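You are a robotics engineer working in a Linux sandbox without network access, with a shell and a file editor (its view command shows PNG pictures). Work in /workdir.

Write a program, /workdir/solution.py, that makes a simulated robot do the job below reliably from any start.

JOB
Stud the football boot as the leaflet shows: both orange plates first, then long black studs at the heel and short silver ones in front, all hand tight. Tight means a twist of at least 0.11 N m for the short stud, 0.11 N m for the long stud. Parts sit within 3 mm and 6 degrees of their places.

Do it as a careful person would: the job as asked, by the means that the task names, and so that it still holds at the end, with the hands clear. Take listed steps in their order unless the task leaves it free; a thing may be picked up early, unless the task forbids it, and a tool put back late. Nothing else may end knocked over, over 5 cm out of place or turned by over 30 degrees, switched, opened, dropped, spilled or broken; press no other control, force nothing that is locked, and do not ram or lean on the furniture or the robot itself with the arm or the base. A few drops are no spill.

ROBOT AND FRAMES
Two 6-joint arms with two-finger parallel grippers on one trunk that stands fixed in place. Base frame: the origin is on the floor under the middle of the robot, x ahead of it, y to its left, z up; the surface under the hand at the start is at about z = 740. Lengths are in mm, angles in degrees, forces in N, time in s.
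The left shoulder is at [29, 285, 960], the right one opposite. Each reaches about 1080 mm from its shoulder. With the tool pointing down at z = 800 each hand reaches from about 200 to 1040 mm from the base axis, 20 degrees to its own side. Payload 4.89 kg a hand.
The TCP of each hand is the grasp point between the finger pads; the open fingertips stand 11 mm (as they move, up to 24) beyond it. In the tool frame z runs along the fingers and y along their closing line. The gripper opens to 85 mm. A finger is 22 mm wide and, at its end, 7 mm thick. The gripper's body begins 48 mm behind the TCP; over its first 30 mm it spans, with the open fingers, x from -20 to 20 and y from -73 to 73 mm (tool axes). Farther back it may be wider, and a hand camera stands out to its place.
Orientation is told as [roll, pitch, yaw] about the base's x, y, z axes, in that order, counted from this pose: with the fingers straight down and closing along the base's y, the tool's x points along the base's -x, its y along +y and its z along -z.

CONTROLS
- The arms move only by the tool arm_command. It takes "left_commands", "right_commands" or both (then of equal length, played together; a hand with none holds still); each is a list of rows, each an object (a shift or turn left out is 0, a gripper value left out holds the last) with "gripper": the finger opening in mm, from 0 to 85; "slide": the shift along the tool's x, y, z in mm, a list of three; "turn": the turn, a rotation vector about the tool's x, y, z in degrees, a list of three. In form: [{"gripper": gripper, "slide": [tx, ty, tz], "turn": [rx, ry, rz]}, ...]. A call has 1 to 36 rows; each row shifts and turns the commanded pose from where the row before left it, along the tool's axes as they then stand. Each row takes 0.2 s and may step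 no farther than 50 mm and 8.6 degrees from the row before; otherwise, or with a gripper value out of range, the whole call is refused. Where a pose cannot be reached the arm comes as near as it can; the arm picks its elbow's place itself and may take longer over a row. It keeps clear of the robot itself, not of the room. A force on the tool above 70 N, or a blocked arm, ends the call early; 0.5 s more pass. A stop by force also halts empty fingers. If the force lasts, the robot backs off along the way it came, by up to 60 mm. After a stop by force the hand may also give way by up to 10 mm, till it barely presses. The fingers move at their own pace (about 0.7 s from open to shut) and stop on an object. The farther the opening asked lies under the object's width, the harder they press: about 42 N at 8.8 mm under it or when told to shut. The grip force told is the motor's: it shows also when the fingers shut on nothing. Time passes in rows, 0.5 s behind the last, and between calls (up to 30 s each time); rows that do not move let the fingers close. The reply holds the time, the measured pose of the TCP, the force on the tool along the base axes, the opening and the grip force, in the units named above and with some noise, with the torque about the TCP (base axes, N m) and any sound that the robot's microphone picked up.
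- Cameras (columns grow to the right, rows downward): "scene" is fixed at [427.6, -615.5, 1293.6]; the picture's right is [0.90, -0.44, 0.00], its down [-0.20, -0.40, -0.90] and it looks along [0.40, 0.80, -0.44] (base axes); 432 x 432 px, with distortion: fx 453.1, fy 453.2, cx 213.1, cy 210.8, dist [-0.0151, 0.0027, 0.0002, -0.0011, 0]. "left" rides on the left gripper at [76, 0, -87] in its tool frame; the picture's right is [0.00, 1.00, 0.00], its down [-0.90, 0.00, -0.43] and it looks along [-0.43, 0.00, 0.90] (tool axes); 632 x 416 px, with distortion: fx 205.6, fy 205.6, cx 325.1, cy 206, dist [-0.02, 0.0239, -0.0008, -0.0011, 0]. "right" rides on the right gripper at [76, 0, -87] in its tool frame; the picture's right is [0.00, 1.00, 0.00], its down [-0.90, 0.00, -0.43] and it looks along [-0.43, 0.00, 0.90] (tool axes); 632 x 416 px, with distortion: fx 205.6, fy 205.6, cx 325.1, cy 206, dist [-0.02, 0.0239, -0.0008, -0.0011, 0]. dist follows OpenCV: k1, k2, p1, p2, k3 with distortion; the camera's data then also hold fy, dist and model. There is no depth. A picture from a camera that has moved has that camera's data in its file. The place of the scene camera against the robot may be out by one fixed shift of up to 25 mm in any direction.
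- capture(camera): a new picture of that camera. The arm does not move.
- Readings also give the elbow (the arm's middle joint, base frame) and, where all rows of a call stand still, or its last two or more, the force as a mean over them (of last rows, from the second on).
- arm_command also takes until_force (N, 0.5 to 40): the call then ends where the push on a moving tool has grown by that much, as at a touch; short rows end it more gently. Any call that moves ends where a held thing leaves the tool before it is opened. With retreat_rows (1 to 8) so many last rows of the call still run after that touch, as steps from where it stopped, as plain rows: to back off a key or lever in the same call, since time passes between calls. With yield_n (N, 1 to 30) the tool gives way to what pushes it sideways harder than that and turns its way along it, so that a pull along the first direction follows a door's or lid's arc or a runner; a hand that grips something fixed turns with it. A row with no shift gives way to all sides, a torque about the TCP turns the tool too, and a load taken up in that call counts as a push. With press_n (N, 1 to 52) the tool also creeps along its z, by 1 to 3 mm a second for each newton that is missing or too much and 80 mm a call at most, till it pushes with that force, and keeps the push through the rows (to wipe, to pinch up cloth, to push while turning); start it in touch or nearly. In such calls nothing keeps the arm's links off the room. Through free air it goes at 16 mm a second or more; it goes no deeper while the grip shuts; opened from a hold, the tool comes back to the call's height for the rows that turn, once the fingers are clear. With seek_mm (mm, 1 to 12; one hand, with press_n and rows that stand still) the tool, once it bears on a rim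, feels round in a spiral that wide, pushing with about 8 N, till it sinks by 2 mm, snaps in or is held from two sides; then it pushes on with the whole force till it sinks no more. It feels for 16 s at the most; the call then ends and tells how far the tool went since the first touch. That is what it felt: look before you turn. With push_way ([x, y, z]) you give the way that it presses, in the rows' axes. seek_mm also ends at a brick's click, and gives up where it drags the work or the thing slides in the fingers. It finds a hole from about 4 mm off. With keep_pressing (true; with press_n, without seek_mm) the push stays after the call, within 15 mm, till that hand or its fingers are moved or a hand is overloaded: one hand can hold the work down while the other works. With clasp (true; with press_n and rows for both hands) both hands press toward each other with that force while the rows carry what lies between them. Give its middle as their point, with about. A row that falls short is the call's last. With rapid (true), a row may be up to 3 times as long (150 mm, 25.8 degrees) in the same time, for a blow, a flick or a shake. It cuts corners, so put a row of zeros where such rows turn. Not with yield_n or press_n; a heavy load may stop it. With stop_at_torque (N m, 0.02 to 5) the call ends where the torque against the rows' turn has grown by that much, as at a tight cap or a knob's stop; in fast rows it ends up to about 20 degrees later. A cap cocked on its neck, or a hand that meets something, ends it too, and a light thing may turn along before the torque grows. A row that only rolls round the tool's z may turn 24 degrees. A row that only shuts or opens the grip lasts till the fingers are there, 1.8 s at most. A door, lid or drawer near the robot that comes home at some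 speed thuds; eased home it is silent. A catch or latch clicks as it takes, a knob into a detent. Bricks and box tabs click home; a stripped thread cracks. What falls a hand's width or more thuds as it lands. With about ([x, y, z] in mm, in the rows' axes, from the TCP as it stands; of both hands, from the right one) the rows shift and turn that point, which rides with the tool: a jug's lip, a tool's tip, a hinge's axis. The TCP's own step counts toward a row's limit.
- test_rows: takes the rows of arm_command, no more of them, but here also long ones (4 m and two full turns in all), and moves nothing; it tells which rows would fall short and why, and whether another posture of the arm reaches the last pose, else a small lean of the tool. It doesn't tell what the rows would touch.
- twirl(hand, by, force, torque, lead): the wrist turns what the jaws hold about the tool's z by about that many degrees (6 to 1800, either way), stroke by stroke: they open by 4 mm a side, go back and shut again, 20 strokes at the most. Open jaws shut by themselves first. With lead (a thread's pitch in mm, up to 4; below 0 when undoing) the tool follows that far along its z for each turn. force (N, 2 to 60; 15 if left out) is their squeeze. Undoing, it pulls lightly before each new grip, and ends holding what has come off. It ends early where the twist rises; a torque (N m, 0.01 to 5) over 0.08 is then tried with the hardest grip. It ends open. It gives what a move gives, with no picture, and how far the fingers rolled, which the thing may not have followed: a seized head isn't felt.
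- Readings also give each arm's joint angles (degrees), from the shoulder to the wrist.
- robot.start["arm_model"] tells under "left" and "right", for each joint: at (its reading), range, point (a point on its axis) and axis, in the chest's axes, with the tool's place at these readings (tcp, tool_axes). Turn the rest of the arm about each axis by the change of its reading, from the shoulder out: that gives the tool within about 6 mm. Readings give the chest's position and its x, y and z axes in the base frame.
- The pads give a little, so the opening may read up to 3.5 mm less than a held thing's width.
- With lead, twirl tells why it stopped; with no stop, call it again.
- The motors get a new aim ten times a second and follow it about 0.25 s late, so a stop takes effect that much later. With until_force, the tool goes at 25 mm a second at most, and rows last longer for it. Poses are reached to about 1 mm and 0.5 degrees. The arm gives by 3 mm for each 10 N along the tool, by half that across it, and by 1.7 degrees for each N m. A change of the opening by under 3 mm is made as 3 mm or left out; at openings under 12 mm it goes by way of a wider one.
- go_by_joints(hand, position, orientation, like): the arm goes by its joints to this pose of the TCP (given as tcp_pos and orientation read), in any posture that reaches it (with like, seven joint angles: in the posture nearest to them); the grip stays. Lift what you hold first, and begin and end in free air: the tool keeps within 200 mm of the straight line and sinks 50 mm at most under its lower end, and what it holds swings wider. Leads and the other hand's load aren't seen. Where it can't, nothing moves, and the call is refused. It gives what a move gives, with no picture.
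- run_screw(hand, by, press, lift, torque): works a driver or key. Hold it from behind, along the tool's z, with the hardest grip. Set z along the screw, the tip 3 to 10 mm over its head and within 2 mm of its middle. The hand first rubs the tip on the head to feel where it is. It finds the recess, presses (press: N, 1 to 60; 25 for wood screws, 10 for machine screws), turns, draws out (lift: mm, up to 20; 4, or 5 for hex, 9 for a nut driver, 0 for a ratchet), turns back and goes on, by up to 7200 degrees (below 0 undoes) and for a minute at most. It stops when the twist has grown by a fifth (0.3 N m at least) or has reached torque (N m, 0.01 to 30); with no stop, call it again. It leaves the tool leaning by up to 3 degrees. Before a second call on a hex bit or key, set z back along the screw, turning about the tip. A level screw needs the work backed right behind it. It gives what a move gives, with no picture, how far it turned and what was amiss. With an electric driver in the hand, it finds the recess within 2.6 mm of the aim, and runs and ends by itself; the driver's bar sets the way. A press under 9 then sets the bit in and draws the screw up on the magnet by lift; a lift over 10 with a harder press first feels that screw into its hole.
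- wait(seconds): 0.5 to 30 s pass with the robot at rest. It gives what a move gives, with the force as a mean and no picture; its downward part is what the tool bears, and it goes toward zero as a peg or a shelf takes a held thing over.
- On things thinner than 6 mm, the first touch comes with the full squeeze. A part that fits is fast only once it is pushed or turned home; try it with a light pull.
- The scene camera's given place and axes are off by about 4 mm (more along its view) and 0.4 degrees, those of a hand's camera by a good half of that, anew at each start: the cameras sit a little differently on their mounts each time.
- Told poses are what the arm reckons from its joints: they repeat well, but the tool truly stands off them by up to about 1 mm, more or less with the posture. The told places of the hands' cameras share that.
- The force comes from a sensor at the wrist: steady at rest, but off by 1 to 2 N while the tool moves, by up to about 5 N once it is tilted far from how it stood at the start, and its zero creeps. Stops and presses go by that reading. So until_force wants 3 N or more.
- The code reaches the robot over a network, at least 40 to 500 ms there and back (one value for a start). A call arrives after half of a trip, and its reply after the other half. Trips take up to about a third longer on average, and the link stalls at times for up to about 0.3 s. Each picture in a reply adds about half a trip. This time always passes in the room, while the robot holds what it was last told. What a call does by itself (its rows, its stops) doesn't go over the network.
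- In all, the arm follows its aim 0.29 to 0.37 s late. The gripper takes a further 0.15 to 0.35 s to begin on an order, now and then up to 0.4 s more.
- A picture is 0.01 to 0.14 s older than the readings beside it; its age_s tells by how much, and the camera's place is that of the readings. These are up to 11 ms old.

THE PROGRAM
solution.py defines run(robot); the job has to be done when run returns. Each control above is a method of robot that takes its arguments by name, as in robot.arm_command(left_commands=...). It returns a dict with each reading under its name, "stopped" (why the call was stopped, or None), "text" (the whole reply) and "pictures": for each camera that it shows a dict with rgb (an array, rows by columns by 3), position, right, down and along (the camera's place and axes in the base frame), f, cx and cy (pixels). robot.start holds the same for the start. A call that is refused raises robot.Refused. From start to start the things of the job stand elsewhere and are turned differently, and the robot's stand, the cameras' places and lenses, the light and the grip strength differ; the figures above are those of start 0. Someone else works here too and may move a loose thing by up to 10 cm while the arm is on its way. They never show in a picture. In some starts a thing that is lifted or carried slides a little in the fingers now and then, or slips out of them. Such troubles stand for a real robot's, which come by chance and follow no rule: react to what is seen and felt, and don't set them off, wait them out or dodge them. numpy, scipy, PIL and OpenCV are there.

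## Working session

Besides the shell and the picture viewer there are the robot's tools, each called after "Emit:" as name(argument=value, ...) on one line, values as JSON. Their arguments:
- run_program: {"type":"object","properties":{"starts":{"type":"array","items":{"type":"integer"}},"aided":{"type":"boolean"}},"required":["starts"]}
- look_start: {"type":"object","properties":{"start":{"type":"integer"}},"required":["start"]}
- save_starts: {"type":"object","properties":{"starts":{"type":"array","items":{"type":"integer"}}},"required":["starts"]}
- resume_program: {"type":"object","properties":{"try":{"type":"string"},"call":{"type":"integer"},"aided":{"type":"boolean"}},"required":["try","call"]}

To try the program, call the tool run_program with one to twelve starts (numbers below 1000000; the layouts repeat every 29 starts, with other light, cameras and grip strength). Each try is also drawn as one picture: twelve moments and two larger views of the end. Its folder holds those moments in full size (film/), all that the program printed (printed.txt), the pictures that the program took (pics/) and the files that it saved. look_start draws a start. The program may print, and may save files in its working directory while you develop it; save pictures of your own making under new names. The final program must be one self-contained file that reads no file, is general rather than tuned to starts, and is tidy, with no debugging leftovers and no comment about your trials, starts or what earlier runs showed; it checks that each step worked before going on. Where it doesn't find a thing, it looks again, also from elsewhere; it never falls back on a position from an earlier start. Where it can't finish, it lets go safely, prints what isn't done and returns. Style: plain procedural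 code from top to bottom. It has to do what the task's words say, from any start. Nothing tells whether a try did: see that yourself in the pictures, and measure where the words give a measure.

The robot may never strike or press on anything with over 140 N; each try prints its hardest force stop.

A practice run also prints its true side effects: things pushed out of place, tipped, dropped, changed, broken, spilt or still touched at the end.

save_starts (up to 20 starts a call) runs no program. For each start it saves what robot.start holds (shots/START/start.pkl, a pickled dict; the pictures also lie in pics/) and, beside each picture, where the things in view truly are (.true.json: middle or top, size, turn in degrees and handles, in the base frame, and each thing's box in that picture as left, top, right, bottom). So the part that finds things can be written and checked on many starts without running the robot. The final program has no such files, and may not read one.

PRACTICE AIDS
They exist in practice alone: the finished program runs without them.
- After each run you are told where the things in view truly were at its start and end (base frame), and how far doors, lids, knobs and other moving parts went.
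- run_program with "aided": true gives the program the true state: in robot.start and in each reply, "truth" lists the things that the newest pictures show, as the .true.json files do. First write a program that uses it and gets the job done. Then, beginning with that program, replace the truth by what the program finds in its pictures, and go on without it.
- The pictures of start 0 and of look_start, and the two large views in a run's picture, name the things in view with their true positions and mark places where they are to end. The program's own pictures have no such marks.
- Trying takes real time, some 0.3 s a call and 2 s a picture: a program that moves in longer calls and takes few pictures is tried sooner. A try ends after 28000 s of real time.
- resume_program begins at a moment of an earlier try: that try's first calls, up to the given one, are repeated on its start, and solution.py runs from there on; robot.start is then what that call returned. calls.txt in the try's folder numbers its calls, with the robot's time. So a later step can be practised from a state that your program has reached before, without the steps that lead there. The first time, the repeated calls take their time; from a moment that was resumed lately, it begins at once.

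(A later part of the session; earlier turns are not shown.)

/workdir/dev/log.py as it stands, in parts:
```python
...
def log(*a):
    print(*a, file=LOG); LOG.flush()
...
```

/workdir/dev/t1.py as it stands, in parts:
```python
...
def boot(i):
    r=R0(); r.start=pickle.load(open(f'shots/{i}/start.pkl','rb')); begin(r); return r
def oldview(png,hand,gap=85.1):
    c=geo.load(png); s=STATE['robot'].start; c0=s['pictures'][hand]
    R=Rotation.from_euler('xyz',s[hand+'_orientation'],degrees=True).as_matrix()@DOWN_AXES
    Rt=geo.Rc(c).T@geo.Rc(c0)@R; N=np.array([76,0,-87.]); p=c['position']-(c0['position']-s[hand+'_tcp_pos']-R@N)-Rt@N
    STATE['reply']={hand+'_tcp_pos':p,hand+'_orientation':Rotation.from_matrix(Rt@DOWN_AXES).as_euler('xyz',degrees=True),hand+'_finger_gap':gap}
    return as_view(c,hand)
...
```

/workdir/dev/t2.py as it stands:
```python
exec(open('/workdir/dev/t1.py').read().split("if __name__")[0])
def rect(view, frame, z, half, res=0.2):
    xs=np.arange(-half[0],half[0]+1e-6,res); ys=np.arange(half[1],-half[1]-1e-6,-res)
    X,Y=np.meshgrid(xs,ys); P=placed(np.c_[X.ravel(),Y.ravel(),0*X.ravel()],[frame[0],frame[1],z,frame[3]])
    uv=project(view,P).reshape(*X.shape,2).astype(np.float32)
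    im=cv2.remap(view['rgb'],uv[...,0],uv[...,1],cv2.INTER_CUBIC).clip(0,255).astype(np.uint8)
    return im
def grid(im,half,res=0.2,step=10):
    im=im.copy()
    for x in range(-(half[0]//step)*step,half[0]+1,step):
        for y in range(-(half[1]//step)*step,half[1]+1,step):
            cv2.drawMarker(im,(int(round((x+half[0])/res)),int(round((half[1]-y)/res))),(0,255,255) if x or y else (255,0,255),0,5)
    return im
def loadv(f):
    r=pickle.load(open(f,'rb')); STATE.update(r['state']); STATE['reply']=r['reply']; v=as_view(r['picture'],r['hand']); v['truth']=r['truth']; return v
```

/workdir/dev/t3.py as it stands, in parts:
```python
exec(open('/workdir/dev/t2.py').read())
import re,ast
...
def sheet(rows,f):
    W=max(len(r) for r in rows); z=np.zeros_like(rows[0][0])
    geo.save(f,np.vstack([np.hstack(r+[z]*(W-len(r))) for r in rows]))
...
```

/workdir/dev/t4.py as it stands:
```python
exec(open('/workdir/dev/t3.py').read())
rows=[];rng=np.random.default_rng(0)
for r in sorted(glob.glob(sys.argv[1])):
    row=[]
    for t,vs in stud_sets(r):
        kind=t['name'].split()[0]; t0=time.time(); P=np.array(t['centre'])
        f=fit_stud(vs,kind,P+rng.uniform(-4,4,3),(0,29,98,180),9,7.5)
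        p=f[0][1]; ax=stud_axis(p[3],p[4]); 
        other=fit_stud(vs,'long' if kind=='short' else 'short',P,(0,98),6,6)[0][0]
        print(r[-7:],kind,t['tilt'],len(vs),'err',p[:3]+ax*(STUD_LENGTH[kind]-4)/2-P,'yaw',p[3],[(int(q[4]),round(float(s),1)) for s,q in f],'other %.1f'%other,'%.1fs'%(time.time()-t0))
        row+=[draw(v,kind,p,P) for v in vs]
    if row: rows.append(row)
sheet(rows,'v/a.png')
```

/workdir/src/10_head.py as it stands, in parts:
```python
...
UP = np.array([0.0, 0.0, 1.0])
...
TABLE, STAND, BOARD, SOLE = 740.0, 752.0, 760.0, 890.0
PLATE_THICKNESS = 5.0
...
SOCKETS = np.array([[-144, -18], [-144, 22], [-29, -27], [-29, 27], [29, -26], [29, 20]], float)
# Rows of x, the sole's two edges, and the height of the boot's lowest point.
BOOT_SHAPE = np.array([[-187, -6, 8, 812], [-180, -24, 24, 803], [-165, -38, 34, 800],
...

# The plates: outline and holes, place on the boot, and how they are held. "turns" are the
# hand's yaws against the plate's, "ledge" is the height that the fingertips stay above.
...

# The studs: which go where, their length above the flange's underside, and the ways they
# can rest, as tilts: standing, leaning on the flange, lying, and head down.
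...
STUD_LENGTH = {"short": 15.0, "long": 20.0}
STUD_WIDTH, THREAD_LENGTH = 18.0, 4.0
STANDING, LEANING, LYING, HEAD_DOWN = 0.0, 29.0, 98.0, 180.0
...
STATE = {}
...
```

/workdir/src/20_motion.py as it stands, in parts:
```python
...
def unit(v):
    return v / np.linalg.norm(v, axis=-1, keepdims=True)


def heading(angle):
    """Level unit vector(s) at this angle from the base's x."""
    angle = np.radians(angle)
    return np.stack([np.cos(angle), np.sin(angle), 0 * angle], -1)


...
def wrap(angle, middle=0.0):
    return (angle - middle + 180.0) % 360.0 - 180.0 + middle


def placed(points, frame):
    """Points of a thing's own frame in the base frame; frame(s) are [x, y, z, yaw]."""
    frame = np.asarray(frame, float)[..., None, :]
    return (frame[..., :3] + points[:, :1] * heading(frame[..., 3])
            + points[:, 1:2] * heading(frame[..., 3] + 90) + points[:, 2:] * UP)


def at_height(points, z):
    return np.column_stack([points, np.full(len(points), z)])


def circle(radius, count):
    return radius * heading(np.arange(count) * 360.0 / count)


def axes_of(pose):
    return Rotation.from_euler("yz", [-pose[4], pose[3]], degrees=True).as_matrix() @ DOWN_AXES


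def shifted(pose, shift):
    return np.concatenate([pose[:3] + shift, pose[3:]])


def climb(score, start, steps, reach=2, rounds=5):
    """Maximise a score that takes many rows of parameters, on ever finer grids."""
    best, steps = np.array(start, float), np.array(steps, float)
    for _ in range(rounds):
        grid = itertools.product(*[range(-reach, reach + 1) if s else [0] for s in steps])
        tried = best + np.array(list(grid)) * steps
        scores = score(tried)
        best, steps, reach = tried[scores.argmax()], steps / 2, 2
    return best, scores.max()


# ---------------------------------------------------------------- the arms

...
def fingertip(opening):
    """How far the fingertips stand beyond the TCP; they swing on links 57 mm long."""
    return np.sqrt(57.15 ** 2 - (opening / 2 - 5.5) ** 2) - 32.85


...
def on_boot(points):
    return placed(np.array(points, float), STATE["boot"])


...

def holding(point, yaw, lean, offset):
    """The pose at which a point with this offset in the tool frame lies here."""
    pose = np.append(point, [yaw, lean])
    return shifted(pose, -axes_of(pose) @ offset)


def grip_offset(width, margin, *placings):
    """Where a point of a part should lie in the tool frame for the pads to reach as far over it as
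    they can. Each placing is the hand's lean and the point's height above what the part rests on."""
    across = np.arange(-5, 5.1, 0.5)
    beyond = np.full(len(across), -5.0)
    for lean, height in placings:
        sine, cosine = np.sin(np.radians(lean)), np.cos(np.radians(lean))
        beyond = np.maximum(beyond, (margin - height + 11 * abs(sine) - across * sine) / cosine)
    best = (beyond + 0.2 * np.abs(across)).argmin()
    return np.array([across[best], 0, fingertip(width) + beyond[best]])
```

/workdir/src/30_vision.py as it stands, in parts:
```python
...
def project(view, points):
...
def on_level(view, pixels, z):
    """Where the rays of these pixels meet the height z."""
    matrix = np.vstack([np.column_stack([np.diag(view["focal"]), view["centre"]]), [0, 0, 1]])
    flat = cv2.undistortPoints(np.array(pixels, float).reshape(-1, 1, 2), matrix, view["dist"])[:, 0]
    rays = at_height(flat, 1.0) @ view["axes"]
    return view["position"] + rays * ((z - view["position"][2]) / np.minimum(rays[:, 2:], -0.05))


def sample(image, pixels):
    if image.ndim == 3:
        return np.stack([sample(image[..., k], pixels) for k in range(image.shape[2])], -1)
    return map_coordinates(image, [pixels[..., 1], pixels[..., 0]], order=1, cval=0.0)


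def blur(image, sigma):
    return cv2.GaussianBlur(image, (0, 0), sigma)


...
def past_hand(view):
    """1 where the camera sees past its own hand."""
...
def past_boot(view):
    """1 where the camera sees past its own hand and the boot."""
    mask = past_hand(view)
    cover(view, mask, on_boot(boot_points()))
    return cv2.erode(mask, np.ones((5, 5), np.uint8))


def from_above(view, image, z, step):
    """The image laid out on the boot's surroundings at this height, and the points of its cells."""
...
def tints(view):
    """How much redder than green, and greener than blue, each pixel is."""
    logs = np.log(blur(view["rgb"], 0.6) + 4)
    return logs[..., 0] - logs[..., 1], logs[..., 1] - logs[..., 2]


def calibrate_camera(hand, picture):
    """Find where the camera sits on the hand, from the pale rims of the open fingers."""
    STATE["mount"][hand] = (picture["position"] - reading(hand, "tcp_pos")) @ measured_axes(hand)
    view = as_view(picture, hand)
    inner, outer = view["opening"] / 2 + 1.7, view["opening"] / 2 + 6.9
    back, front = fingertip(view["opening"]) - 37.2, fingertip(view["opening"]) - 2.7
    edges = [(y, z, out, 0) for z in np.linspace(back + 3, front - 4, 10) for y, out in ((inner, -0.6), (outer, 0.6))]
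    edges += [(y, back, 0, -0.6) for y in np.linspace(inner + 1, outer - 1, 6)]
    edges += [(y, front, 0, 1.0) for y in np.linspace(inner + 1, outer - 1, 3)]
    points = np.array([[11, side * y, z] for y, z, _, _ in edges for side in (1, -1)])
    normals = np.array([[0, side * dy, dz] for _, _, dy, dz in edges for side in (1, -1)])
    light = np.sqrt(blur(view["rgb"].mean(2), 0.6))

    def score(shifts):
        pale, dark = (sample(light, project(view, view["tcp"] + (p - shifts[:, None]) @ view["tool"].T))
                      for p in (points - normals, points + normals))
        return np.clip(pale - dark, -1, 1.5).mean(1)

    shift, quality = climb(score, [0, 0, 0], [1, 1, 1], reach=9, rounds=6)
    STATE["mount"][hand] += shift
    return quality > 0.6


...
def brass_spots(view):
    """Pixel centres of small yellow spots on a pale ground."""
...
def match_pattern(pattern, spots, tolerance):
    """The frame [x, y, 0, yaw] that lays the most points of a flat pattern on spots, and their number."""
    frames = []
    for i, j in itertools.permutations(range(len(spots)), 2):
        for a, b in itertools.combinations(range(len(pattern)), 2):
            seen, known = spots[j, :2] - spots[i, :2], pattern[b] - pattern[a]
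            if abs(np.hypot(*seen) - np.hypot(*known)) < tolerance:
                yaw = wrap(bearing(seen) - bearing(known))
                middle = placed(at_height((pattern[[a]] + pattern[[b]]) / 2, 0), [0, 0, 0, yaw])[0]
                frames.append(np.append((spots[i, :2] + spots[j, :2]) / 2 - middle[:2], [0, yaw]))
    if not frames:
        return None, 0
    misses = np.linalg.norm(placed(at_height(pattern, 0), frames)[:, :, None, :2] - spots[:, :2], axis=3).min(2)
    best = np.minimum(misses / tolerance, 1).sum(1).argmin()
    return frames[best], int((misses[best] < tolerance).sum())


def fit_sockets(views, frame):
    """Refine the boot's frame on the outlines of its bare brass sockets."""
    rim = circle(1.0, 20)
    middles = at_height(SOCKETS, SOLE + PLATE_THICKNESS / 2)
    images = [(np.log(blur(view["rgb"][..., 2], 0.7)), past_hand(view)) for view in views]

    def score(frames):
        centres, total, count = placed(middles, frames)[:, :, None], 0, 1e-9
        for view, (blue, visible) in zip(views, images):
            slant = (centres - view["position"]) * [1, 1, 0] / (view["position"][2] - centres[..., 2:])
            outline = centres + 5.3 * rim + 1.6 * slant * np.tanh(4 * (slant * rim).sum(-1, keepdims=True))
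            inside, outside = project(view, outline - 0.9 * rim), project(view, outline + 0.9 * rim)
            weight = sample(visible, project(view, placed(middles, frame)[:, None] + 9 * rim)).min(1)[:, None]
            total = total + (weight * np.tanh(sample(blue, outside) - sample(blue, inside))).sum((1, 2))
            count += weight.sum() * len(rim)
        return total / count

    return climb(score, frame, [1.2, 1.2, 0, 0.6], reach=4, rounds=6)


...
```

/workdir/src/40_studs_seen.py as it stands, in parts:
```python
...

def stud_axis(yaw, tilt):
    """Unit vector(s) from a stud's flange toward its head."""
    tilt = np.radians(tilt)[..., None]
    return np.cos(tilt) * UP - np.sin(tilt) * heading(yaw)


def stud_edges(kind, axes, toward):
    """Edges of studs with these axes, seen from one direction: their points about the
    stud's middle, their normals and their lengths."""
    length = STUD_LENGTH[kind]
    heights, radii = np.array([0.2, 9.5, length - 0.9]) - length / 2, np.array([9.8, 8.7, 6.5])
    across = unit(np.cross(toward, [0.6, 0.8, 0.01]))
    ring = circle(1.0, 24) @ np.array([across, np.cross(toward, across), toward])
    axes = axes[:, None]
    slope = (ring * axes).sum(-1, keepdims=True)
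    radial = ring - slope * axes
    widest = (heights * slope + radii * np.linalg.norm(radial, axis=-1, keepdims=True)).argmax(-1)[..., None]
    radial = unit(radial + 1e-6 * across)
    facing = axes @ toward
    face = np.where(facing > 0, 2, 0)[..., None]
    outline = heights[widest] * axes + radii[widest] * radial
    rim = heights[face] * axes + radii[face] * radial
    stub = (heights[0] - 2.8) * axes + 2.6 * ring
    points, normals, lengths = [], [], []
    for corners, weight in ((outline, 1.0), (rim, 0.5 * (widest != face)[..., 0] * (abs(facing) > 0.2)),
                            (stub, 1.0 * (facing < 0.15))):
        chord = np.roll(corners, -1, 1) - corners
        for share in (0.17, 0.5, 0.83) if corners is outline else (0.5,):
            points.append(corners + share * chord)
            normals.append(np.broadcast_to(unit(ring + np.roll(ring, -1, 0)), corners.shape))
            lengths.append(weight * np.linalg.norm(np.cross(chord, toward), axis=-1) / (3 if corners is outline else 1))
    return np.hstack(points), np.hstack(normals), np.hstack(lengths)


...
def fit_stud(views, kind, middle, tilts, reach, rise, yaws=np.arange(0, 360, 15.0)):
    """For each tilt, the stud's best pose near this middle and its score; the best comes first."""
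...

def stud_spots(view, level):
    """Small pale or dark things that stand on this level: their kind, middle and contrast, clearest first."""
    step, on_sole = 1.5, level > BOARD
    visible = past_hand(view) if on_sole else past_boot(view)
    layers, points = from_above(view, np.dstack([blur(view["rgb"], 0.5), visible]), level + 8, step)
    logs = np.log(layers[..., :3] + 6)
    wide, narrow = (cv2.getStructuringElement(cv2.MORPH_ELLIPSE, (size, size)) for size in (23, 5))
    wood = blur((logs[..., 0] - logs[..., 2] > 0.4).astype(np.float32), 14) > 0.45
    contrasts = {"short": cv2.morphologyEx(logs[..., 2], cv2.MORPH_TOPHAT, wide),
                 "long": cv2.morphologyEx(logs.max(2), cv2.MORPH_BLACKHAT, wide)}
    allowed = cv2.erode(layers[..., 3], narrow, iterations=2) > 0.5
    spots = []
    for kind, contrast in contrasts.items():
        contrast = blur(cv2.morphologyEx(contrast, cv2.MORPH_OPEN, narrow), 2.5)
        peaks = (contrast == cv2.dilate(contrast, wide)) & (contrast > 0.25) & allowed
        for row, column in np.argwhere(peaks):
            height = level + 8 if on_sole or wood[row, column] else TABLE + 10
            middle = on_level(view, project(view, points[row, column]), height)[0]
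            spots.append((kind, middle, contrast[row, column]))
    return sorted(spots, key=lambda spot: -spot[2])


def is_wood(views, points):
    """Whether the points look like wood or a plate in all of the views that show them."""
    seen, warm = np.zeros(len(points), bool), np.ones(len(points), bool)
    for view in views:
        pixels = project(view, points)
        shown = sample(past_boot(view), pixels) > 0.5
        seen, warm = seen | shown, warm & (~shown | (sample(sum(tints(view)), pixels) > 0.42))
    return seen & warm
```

View /workdir/v/a.png

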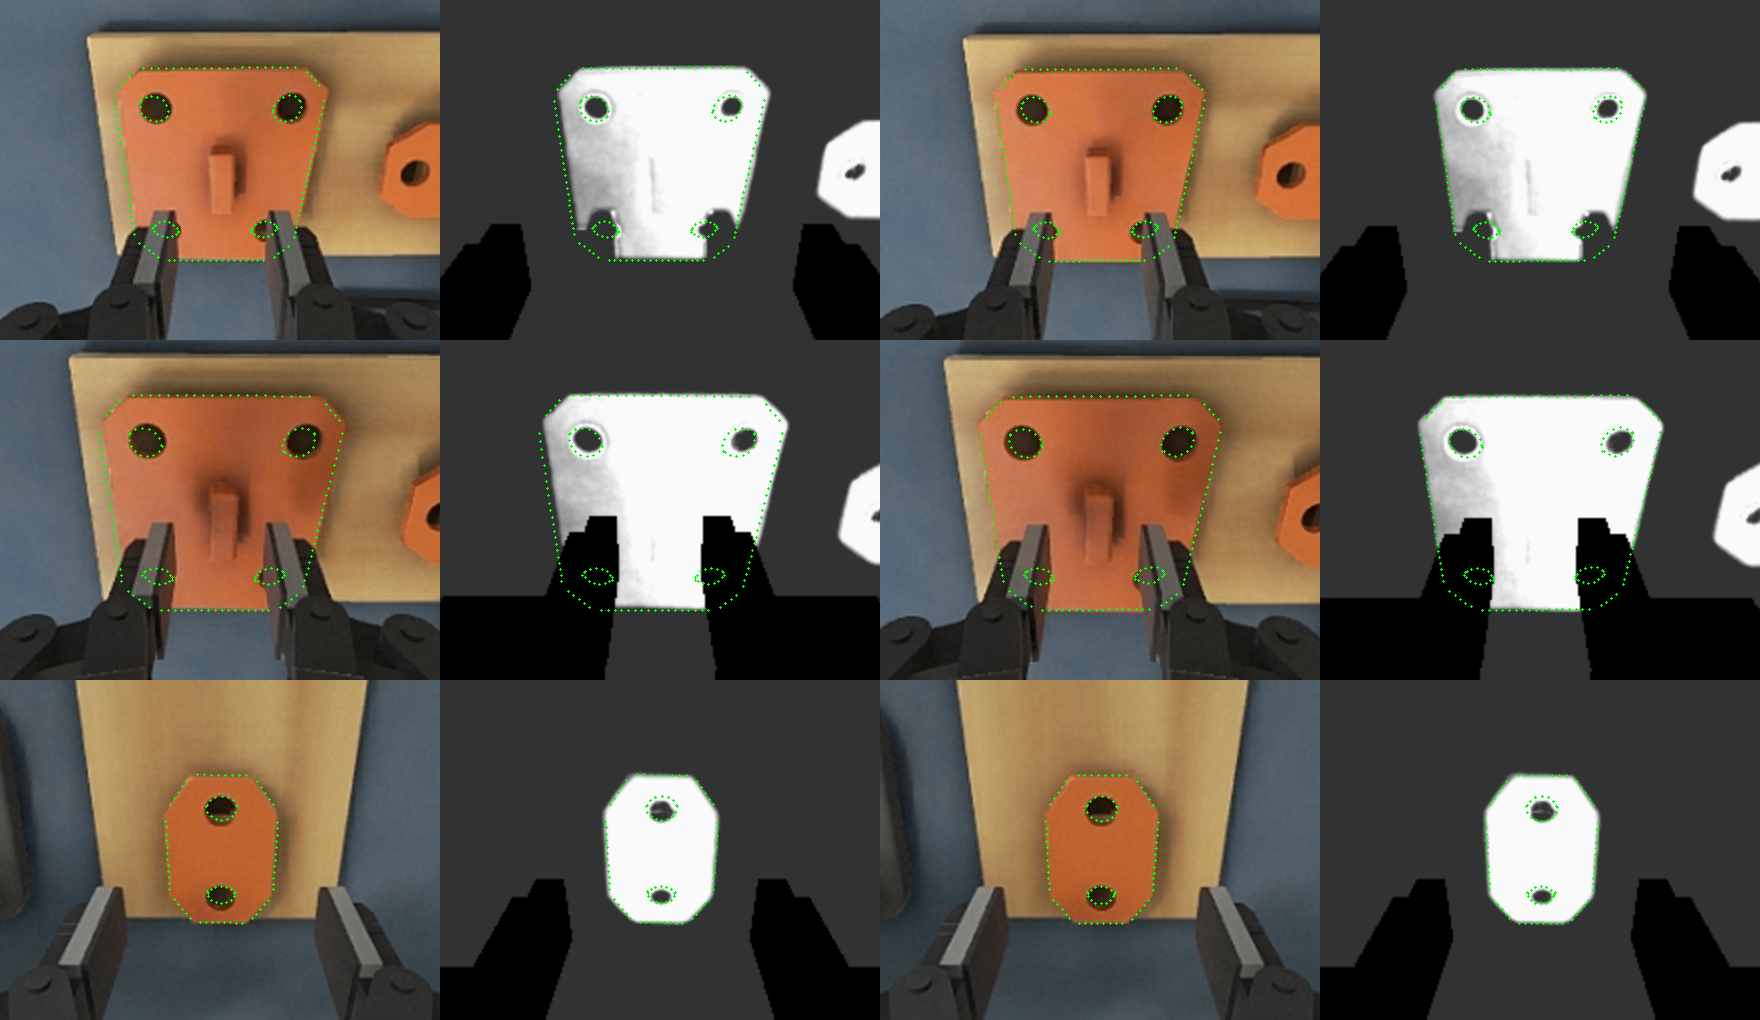

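```bash
cd /workdir; python3 - <<'EOF'
import re
def sub(f,a,b,n=1):
    s=open(f).read(); assert a in s,(f,a); open(f,'w').write(s.replace(a,b) if n==0 else s.replace(a,b,n))
M='src/20_motion.py'
s=open(M).read()
i=s.index('def placed('); j=s.index('def at_height(')
s=s[:i]+'''def upright(yaw, lean):
    """Unit vector(s) that point up from a thing with this yaw and lean."""
    lean = np.radians(lean)[..., None]
    return np.cos(lean) * UP - np.sin(lean) * heading(yaw)


def placed(points, poses):
    """Points of a thing's own frame in the base frame, for one pose of the thing or many."""
    poses = np.asarray(poses, float)[..., None, :]
    yaw, lean = poses[..., 3], poses[..., 4]
    return (poses[..., :3] + points[:, :1] * upright(yaw, lean - 90)
            + points[:, 1:2] * heading(yaw + 90) + points[:, 2:] * upright(yaw, lean))


'''+s[j:]
i=s.index('def climb('); j=s.index('# ---------------------------------------------------------------- the arms')
s=s[:i]+'''def climb(score, start, steps, reach=1, halvings=5):
    """Maximise a score that takes many rows of parameters, on ever finer grids."""
    best, steps = np.array(start, float), np.array(steps, float)
    while halvings:
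        grid = itertools.product(*[range(-reach, reach + 1) if step else [0] for step in steps])
        tried = best + np.array(list(grid)) * steps
        scores, reach = score(tried), 1
        if scores.max() > scores[len(scores) // 2] + 1e-4:
            best = tried[scores.argmax()]
        else:
            steps, halvings = steps / 2, halvings - 1
    return best, scores.max()


'''+s[j:]
open(M,'w').write(s)
V='src/30_vision.py'
sub(V,'[0, 0, 0, yaw])[0]','[0, 0, 0, yaw, 0])[0]')
sub(V,'middle[:2], [0, yaw]))','middle[:2], [0, yaw, 0]))')
sub(V,'[1.2, 1.2, 0, 0.6], reach=4, rounds=6)','[1.2, 1.2, 0, 0.6, 0], reach=4)')
sub(V,'reach=9, rounds=6)','reach=9)')
S='src/40_studs_seen.py'
s=open(S).read(); i=s.index('def stud_axis'); j=s.index('def stud_edges'); s=s[:i]+s[j:]; s=s.replace('stud_axis(','upright('); open(S,'w').write(s)
for f in ('dev/t3.py','dev/t4.py'): sub(f,'stud_axis(','upright(',0)
sub('dev/t2.py',"STATE.update(r['state']);","STATE.update(r['state']); STATE.update({'boot':np.append(STATE['boot'],0)[:5]} if 'boot' in STATE else {});")
sub('dev/t2.py',"z,frame[3]])","z,frame[3],0])")
H='src/10_head.py'
s=open(H).read(); i=s.index('# The plates:'); j=s.index('# The studs:')
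s=s[:i]+'''# The plates: outline and holes, place on the boot as x, y and yaw, the turns that leave them
# looking the same, and the height on them that the fingertips stay above.
PLATES = {
    "forefoot": {"outline": np.array([[-45, -33.3], [-36.3, -42], [32.5, -40.3], [45, -28],
                                      [45, 23], [35, 33.3], [-36.3, 41.3], [-45, 32.5]]),
                 "holes": SOCKETS[2:], "place": [0, 0, 0], "alike": [0], "ledge": 5.8},
    "heel": {"outline": np.array([[-33, -12], [-18.5, -22], [18.5, -22], [33, -12],
                                  [33, 12], [18.5, 22], [-18.5, 22], [-33, 12]]),
             "holes": np.array([[-20, 0], [20, 0]], float), "place": [-144, 2, 90], "alike": [0, 180], "ledge": 0.0}}

# How wide each part is where it is gripped, and how far the fingers open for it.
WIDTH = {"forefoot": 10.0, "heel": 44.0, "short": 18.0, "long": 18.0}
OPENING = {"forefoot": 32.0, "heel": 62.0, "short": 32.0, "long": 32.0}

'''+s[j:]
s=s.replace('STUD_WIDTH, THREAD_LENGTH = 18.0, 4.0','THREAD_LENGTH = 4.0')
open(H,'w').write(s)
EOF
cat > src/35_plates_seen.py <<'EOF'


# ---------------------------------------------------------------- seeing plates
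# A plate's pose is that of the middle of its underside.

def plate_edges(name):
    """Points along a plate's outline and holes, and normals that point away from its material."""
    outline, ring = at_height(PLATES[name]["outline"], 0), circle(1.0, 16)
    points = [np.append(hole, 0) + 6.1 * ring for hole in PLATES[name]["holes"]]
    normals = [-ring] * len(points)
    for start, end in zip(outline, np.roll(outline, -1, 0)):
        count = int(np.linalg.norm(end - start) / 3)
        points.append(np.linspace(start, end, count + 2)[1:-1])
        normals.append(np.tile(np.cross(unit(end - start), UP), (count, 1)))
    return np.vstack(points), np.vstack(normals)


def fit_plate(views, name, pose, steps):
    """Refine a plate's pose on its edges; also gives how well the views confirm them."""
    points, normals = plate_edges(name)
    tops = points + PLATE_THICKNESS * UP
    reds = [(view["rgb"][..., 0] - view["rgb"][..., 1]) / blur(view["rgb"][..., 0] + 20, 12) for view in views]

    def score(poses, width):
        low, high, outward = placed(points, poses), placed(tops, poses), placed(normals, poses * [0, 0, 0, 1, 1])
        total, count = 0, 10
        for view, red, weight in zip(views, blurred, weights):
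            edges = np.where(((view["position"] - low) * outward).sum(-1, keepdims=True) < 0, high, low)
            pixels = project(view, edges)
            across = width * unit(project(view, edges + 0.1 * outward) - pixels + 1e-9)
            total = total + (sample(red, pixels - across) - sample(red, pixels + across)) @ weight
            count += weight.sum()
        return total / count

    for width, scale, reach, halvings in ((3.0, 1.0, 2, 2), (1.2, 0.25, 1, 3)):
        blurred = [blur(red, width / 2) for red in reds]
        weights = [sample(past_hand(view), project(view, placed(tops, pose))) for view in views]
        pose, quality = climb(lambda poses: score(poses, width), pose, scale * np.array(steps), reach, halvings)
    return pose, quality


def plate_spots(view, name):
    """For each level, the pose in which the plate's shape best fits the orange in a view; the best comes first."""
    step, spots = 2.0, []
    orange = np.clip((tints(view)[0] - 0.34) / 0.22, 0, 1)
    for level in (BOARD, TABLE, SOLE):
        visible = past_hand(view) if level == SOLE else past_boot(view)
        image, points = from_above(view, orange * visible, level + PLATE_THICKNESS, step)
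        fits = []
        for yaw in range(0, 360 // len(PLATES[name]["alike"]), 10):
            outline = placed(at_height(PLATES[name]["outline"], 0), [0, 0, 0, yaw, 0])[:, 1::-1] / step + 34
            inside = cv2.fillConvexPoly(np.zeros((69, 69), np.float32), outline.round().astype(np.int32), 1)
            outside = cv2.dilate(inside, np.ones((3, 3), np.uint8), iterations=4) - inside
            inside -= cv2.erode(inside, np.ones((3, 3), np.uint8), iterations=4)
            match = cv2.filter2D(image, -1, inside / inside.sum() - outside / outside.sum())
            place = points[np.unravel_index(match.argmax(), match.shape)]
            fits.append((match.max(), np.append(place[:2], [level, STATE["boot"][3] + yaw, 0])))
        spots.append(max(fits, key=lambda fit: fit[0]))
    return [pose for match, pose in sorted(spots, key=lambda spot: -spot[0]) if match > 0.55]
EOF
cat > dev/t7.py <<'EOF'
exec(open('/workdir/dev/t3.py').read())
def show(v,name,f,s=2):
    im=cv2.resize(v['rgb'].clip(0,255).astype(np.uint8),None,fx=s,fy=s,interpolation=cv2.INTER_CUBIC)
    pts,n=plate_edges(name); e=placed(pts,f); out=placed(n,f*[0,0,0,1,1]); hid=((v['position']-e)*out).sum(-1,keepdims=True)<0
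    for p in (project(v,np.where(hid,placed(pts+5*UP,f),e))+.5)*s-.5:
        x,y=p.round().astype(int)
        if 0<=x<im.shape[1] and 0<=y<im.shape[0]: im[y,x]=(0,255,0)
    u=(project(v,f[:3])*s).astype(int); a=np.clip(u-[220,200],0,[632*s-440,416*s-340])
    return im[a[1]:a[1]+340,a[0]:a[0]+440]
if __name__=='__main__':
  boot(0); row=[]
  for n,name,f0,gap in ((7,'forefoot',[739,244,760,-87,0],30),(11,'forefoot',[739,244,760,-87,0],30),(16,'forefoot',None,10),(35,'heel',[842,251,760,3,0],62)):
    v=oldview('runs/010_start0/pics/%03d_left.png'%n,'left',gap)
    if f0 is None: f0=np.append(v['tcp']-(fingertip(10)+6.5)*UP,[-87,0])
    f0=np.array(f0,float)
    for st in ([2,2,0,3,0],[2,2,3,3,0],[2,2,3,3,3]):
        t=time.time(); f,q=fit_plate([v],name,f0+[2,-2,0,3,0],st); print(n,v['tcp'],f-f0,'%.2f %.1fs'%(q,time.time()-t))
    row.append(show(v,name,f))
  sheet([row],'v/a.png')
  for r in sorted(glob.glob('runs/013_*'))[:3]:
    vs=[loadv(r+'/v_%03d.pkl'%n) for n in (3,7)]; STATE['done']=[]
    for name in PLATES:
        t=[t for t in vs[1]['truth'] if t['name']==name+' plate'][0]; sp=plate_spots(vs[1],name)
        for V in (vs[1:],vs):
            g,q=fit_plate(V,name,sp[0],[2,2,3,3,0]); print(r,name,len(sp),g[:2]-t['centre'][:2],round(g[2],1),round(wrap(g[3]-t['yaw']),1),'q%.2f'%q)
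EOF
python3 dev/t7.py
```

```text
7 [739.48 243.9  832.2 ] [1.25 0.25 0.   0.   0.  ] 0.21 0.0s
7 [739.48 243.9  832.2 ] [ 1.25  0.12 -0.38  0.    0.  ] 0.21 0.1s
7 [739.48 243.9  832.2 ] [ 1.25  0.   -0.75 -0.19  0.75] 0.21 0.4s
11 [738.22 243.74 807.1 ] [ 1.12  0.38  0.   -0.19  0.  ] 0.20 0.0s
11 [738.22 243.74 807.1 ] [ 1.25  0.25 -0.75 -0.19  0.  ] 0.20 0.1s
11 [738.22 243.74 807.1 ] [ 1.25  0.12 -0.94 -0.19  0.19] 0.20 0.3s
16 [738.19 243.45 791.28] [0.75 0.62 0.   0.56 0.  ] 0.17 0.0s
16 [738.19 243.45 791.28] [ 0.75  0.38 -0.94  0.56  0.  ] 0.17 0.1s
16 [738.19 243.45 791.28] [ 0.75  0.25 -1.12  0.38  0.19] 0.17 0.3s
35 [841.3  250.95 821.98] [ 0.5 -0.5  0.   0.   0. ] 0.22 0.0s
35 [841.3  250.95 821.98] [ 0.5 -0.5  0.   0.   0. ] 0.22 0.0s
35 [841.3  250.95 821.98] [ 0.5 -0.5  0.   0.   0. ] 0.22 0.2s
runs/013_start31 forefoot 2 [-0.32 -0.61] 759.9 0.1 q0.20
runs/013_start31 forefoot 2 [-0.19 -0.74] 759.1 0.1 q0.20
runs/013_start31 heel 3 [-0.1  -1.13] 758.9 90.1 q0.22
runs/013_start31 heel 3 [ 0.65 -1.13] 757.6 90.1 q0.22
runs/013_start32 forefoot 2 [ 0.37 -1.06] 760.4 0.2 q0.19
runs/013_start32 forefoot 2 [ 0.12 -1.06] 759.2 0.2 q0.19
runs/013_start32 heel 3 [-0.41 -1.25] 760.0 90.6 q0.18
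runs/013_start32 heel 3 [-0.66 -1.25] 760.0 90.2 q0.19
runs/013_start33 forefoot 2 [ 1.18 -0.5 ] 759.2 0.3 q0.26
runs/013_start33 forefoot 2 [ 0.93 -0.25] 760.4 0.3 q0.25
runs/013_start33 heel 3 [ 2.51 -0.61] 757.8 91.0 q0.24
runs/013_start33 heel 3 [ 1.26 -0.61] 760.0 90.7 q0.24
```

View /workdir/v/a.png

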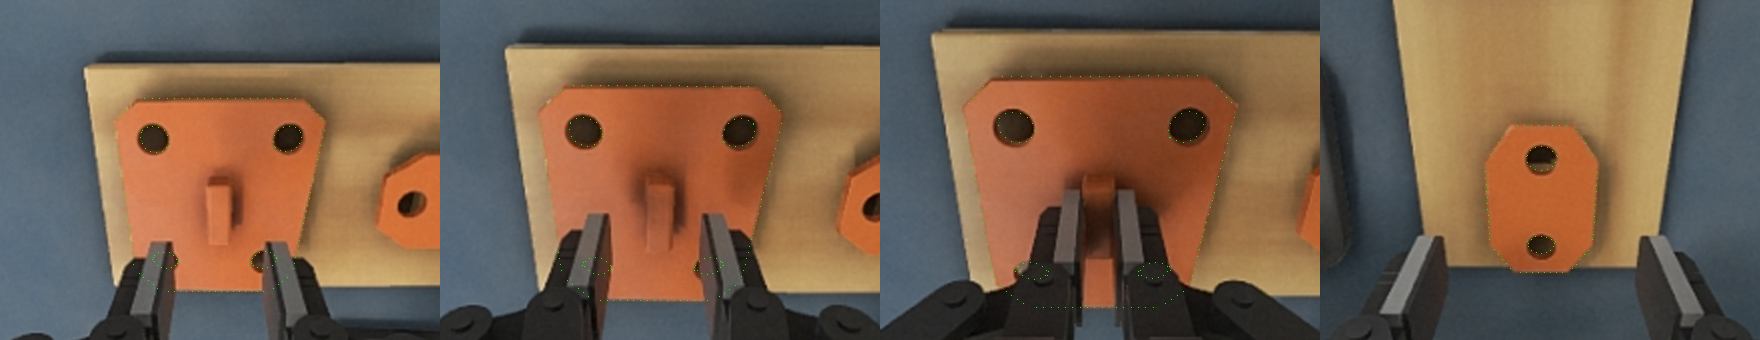

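```bash
cd /workdir; python3 - <<'EOF'
def sub(f,a,b):
    s=open(f).read(); assert a in s,(f,a); open(f,'w').write(s.replace(a,b,1))
V='src/30_vision.py'
s=open(V).read(); i=s.index('def fit_sockets(')
s=s[:i]+'''def fit_sockets(view, pose):
    """Refine the boot's pose on the outlines of its bare brass sockets; also gives how well they show."""
    rim = circle(1.0, 20)
    middles = at_height(SOCKETS, SOLE + PLATE_THICKNESS / 2)
    blue = np.log(blur(view["rgb"][..., 2], 0.7))
    shown = sample(past_hand(view), project(view, placed(middles, pose)[:, None] + 9 * rim)).min(1)

    def score(poses):
        centres = placed(middles, poses)[:, :, None]
        slant = (centres - view["position"]) * [1, 1, 0] / (view["position"][2] - centres[..., 2:])
        outline = centres + 5.3 * rim + 1.6 * slant * np.tanh(4 * (slant * rim).sum(-1, keepdims=True))
        inside, outside = project(view, outline - 0.9 * rim), project(view, outline + 0.9 * rim)
        return np.tanh(sample(blue, outside) - sample(blue, inside)).mean(2) @ shown / len(SOCKETS)

    pose = climb(score, pose, [1.2, 1.2, 0, 0.6, 0], reach=4, halvings=2)[0]
    pose, quality = climb(score, pose, [0.5, 0.5, 0.5, 0.25, 0], halvings=4)
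    return pose, quality * (shown.sum() > 4.5)


def boot_in(view):
    """The boot's pose, if a view shows its pattern of sockets."""
    pixels = brass_spots(view)
    spots = on_level(view, pixels, SOLE + 3) if len(pixels) else np.zeros((0, 3))
    spots = spots[(spots[:, 0] > 400) & (np.hypot(spots[:, 0], spots[:, 1]) < 1150)]
    pose, count = match_pattern(SOCKETS, spots[:60], 5.0)
    return pose if count >= 5 else None
'''
open(V,'w').write(s)
M='src/20_motion.py'
s=open(M).read(); i=s.index('def grip_offset(')
s=s[:i].rstrip()+'\n'
s=s.replace('''def holding(point, yaw, lean, offset):
    """The pose at which a point with this offset in the tool frame lies here."""
    pose = np.append(point, [yaw, lean])
    return shifted(pose, -axes_of(pose) @ offset)
''','').rstrip()+'\n'
s=s.replace('''def climb(''','''def holding(point, yaw, lean, offset):
    """The hand's pose at which a point with this offset in the tool frame lies here."""
    pose = np.append(point, [yaw, lean])
    return shifted(pose, -axes_of(pose) @ offset)


def flipped(pose):
    """The pose turned by half a turn about its own upright."""
    return pose * [1, 1, 1, 1, -1] + [0, 0, 0, 180, 0]


def distance(a, b):
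    """Level distance of two places."""
    return np.hypot(a[0] - b[0], a[1] - b[1])


def climb(''')
open(M,'w').write(s)
S='src/40_studs_seen.py'
s=open(S).read(); i=s.index('def stud_spots(')
s=s[:i]+'''def stud_spots(view, level):
    """Small pale or dark things on the table or on the sole: their kind, middle and contrast, clearest first."""
    step, on_sole = 1.5, level > BOARD
    visible = past_hand(view) if on_sole else past_boot(view)
    layers, points = from_above(view, np.dstack([blur(view["rgb"], 0.5), visible]), level + 8, step)
    logs = np.log(layers[..., :3] + 6)
    wide, narrow = (cv2.getStructuringElement(cv2.MORPH_ELLIPSE, (size, size)) for size in (23, 5))
    wood = blur((logs[..., 0] - logs[..., 2] > 0.4).astype(np.float32), 14) > 0.45
    contrasts = {"short": cv2.morphologyEx(logs[..., 2], cv2.MORPH_TOPHAT, wide),
                 "long": cv2.morphologyEx(logs.max(2), cv2.MORPH_BLACKHAT, wide)}
    allowed = cv2.erode(layers[..., 3], narrow, iterations=2) > 0.5
    bolts = on_boot(at_height(BOLTS, STAND))
    spots = []
    for kind, contrast in contrasts.items():
        contrast = blur(cv2.morphologyEx(contrast, cv2.MORPH_OPEN, narrow), 2.5)
        peaks = (contrast == cv2.dilate(contrast, wide)) & (contrast > 0.3) & allowed
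        for row, column in np.argwhere(peaks):
            height = level + 8 if on_sole or wood[row, column] else TABLE + 10
            middle = on_level(view, project(view, points[row, column]), height)[0]
            before_leaflet = (middle - STATE["boot"][:3]) @ heading(STATE["boot"][3] + 90) < 163
            if before_leaflet and min(distance(middle, bolt) for bolt in bolts) > 11:
                spots.append((kind, middle, contrast[row, column]))
    return sorted(spots, key=lambda spot: -spot[2])


def is_wood(views, points):
    """Whether the points look like wood or a plate in all of the views that show them."""
    seen, warm = np.zeros(len(points), bool), np.ones(len(points), bool)
    for view in views:
        pixels = project(view, points)
        shown = sample(past_boot(view), pixels) > 0.5
        seen, warm = seen | shown, warm & (~shown | (sample(sum(tints(view)), pixels) > 0.42))
    return seen & warm
'''
open(S,'w').write(s)
sub('src/10_head.py','# Rows of x,','BOLTS = np.array([[-160, -35], [-160, 35], [-20, -35], [-20, 35]], float)\n# Rows of x,')
EOF
cat > dev/t8.py <<'EOF'
exec(open('/workdir/dev/t3.py').read())
for r in sorted(glob.glob('runs/013_*')):
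    for n in (10,14):
        v=loadv(r+'/v_%03d.pkl'%n); STATE['boot']=loadv(r+'/v_014.pkl') and STATE['boot']; STATE['done']=[]
        T=v['truth']; out=[]
        S=[t for t in T if t['name'] in('short stud','long stud')]; t0=time.time()
        for k,m,c in stud_spots(v,BOARD):
            d=[np.linalg.norm(m[:2]-t['centre'][:2]) for t in S]; j=np.argmin(d)
            loc=placed(np.array([m-STATE['boot'][:3]]),[0,0,0,-STATE['boot'][3],0])[0]
            if loc[0]<-180: continue
            sc=fit_stud([v],k,m,(0,98),6,0,np.arange(0,360,30.))[0][0]
            out.append('%s%.2f/%.0f:%s'%(k[0],c,sc,'%.0f%s'%(d[j],S[j]['name'][0]) if d[j]<15 else 'X(%.0f,%.0f)'%tuple(loc[:2])))
        print(r[-2:],n,' '.join(out),'%.1fs'%(time.time()-t0))
    for n in (3,5,10,12):
        v=loadv(r+'/v_%03d.pkl'%n); b=boot_in(v); print('   ',n,None if b is None else fit_sockets(v,b),end='')
    print()
EOF
python3 dev/t8.py | sed 's/array//g; s/np.float..//g'
```

```text
31 10 l1.14/53:5l l1.14/45:4l s0.58/44:3s s0.56/41:1s s0.54/35:X(-120,-17) s0.52/42:2s s0.44/39:1s s0.38/15:X(200,-127) l0.37/23:X(-3,-44) 0.5s
31 14 l1.05/46:2l l0.94/48:1l s0.68/43:2s s0.68/39:2s s0.63/40:1s s0.56/45:1s s0.45/17:X(205,-121) 0.3s
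    3 (([871.58,  92.79,  -2.94, -90.06,   0.  ]), (0.26981458))    5 (([872.26,  94.03,  -3.25, -90.34,   0.  ]), (0.43974778))    10 (([873.03,  92.6 ,  -3.5 , -90.1 ,   0.  ]), (0.22625273))    12 (([872.5 ,  93.65,  -3.12, -90.19,   0.  ]), (0.36839494))
32 10 l1.20/42:3l l0.88/48:1l s0.73/41:3s s0.56/38:3s s0.51/13:X(142,-153) s0.51/38:2s s0.50/37:4s s0.42/45:10l l0.35/20:X(49,-93) l0.34/20:X(63,-64) s0.32/18:X(207,-110) 0.5s
32 14 l0.95/45:0l s0.77/33:2s l0.77/49:2l s0.76/45:2s s0.65/44:1s s0.63/47:1s s0.52/13:X(136,-146) s0.49/16:X(209,-105) l0.32/12:X(3,-16) s0.32/12:X(83,-71) 0.5s
    3 (([871.92, -47.46,  -1.62, -89.72,   0.  ]), (0.25290182))    5 None    10 (([870.88, -48.14,  -1.75, -89.84,   0.  ]), (0.37049913))    12 (([871.54, -47.67,  -1.25, -90.07,   0.  ]), (0.4923353))
33 10 l1.37/46:6l l1.36/46:4l s0.71/42:2s s0.60/39:1s s0.53/34:1s s0.51/32:1s l0.48/19:X(206,99) l0.41/23:X(152,63) s0.39/12:X(184,-13) s0.38/19:X(173,66) s0.38/20:X(-130,-16) s0.38/11:X(227,-34) s0.37/14:X(206,-27) s0.31/24:X(263,-52) 0.6s
33 14 l1.23/48:4l l1.15/45:4l s0.81/40:1s s0.74/39:1s s0.69/41:1s s0.61/34:1s l0.42/15:X(202,98) s0.42/11:X(224,-30) s0.42/19:X(173,67) s0.42/11:X(188,-11) l0.37/18:X(159,80) 0.5s
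    3 (([837.35, -12.16,  -2.38, -90.03,   0.  ]), (0.36533597))    5 (([837.13, -11.63,  -1.94, -90.01,   0.  ]), (0.5183255))    10 (([834.16, -12.03,   0.  , -90.01,   0.  ]), (0.3623886))    12 (([836.41, -11.89,  -1.5 , -89.81,   0.  ]), (0.0))
36 10 l1.10/44:7l l1.00/41:5l s0.74/42:4s s0.67/45:2s s0.65/36:2s s0.56/40:2s s0.40/18:X(152,-120) s0.39/13:X(248,-179) s0.39/24:X(-129,-14) s0.37/11:X(205,-185) 0.5s
36 14 l1.03/45:2l l0.93/43:3l s0.73/38:4s s0.65/34:3s s0.65/38:3s s0.59/42:3s s0.52/16:X(163,-114) s0.36/9:X(206,-181) s0.34/9:X(253,-177) s0.34/20:X(262,-90) s0.33/9:X(288,-130) s0.31/17:X(289,-108) 0.5s
    3 (([835.3 , -11.7 ,   0.19, -89.84,   0.  ]), (0.4228896))    5 (([837.3 , -11.82,  -0.81, -90.07,   0.  ]), (0.5161271))    10 (([835.53, -11.3 ,  -0.19, -90.4 ,   0.  ]), (0.3104041))    12 (([836.15, -10.72,  -1.75, -90.52,   0.  ]), (0.4275124))
40 10 l1.26/44:3l s0.61/40:1s s0.53/36:3s l0.51/23:7l s0.47/39:3s s0.44/29:X(-124,-19) s0.42/43:2s s0.35/15:X(164,-99) s0.35/9:X(133,-99) s0.35/11:X(182,-97) 0.5s
40 14 l0.97/48:2l l0.71/30:5l s0.62/42:1s s0.60/46:1s s0.59/41:2s s0.57/46:2s s0.39/17:X(222,-23) s0.35/15:X(136,-98) s0.33/14:X(178,-98) 0.4s
    3 (([ 873.14, -116.72,   -0.38,  -89.45,    0.  ]), (0.26515242))    5 (([ 872.96, -117.54,   -2.75,  -89.74,    0.  ]), (0.0))    10 (([ 871.26, -117.39,   -1.62,  -89.87,    0.  ]), (0.28077614))    12 (([ 871.89, -118.05,   -1.75,  -89.93,    0.  ]), (0.49390373))
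46 10 l1.22/47:4l l1.14/46:3l s0.52/42:1s s0.52/46:0s s0.52/41:2s s0.47/44:1s s0.41/13:X(139,-128) s0.36/15:X(103,-110) 0.4s
46 14 l0.98/48:0l l0.91/47:1l s0.69/42:1s s0.60/42:0s s0.59/44:2s s0.54/45:1s s0.45/13:X(144,-126) s0.36/24:X(-175,-68) s0.35/17:X(94,-21) s0.34/12:X(96,-101) 0.5s
    3 (([871.26,  22.28,  -1.75, -89.94,   0.  ]), (0.21723688))    5 (([871.67,  22.95,  -1.62, -90.07,   0.  ]), (0.4079524))    10 (([870.52,  23.3 ,   0.25, -90.08,   0.  ]), (0.25882626))    12 (([872.22,  23.04,  -0.25, -90.09,   0.  ]), (0.0))
```

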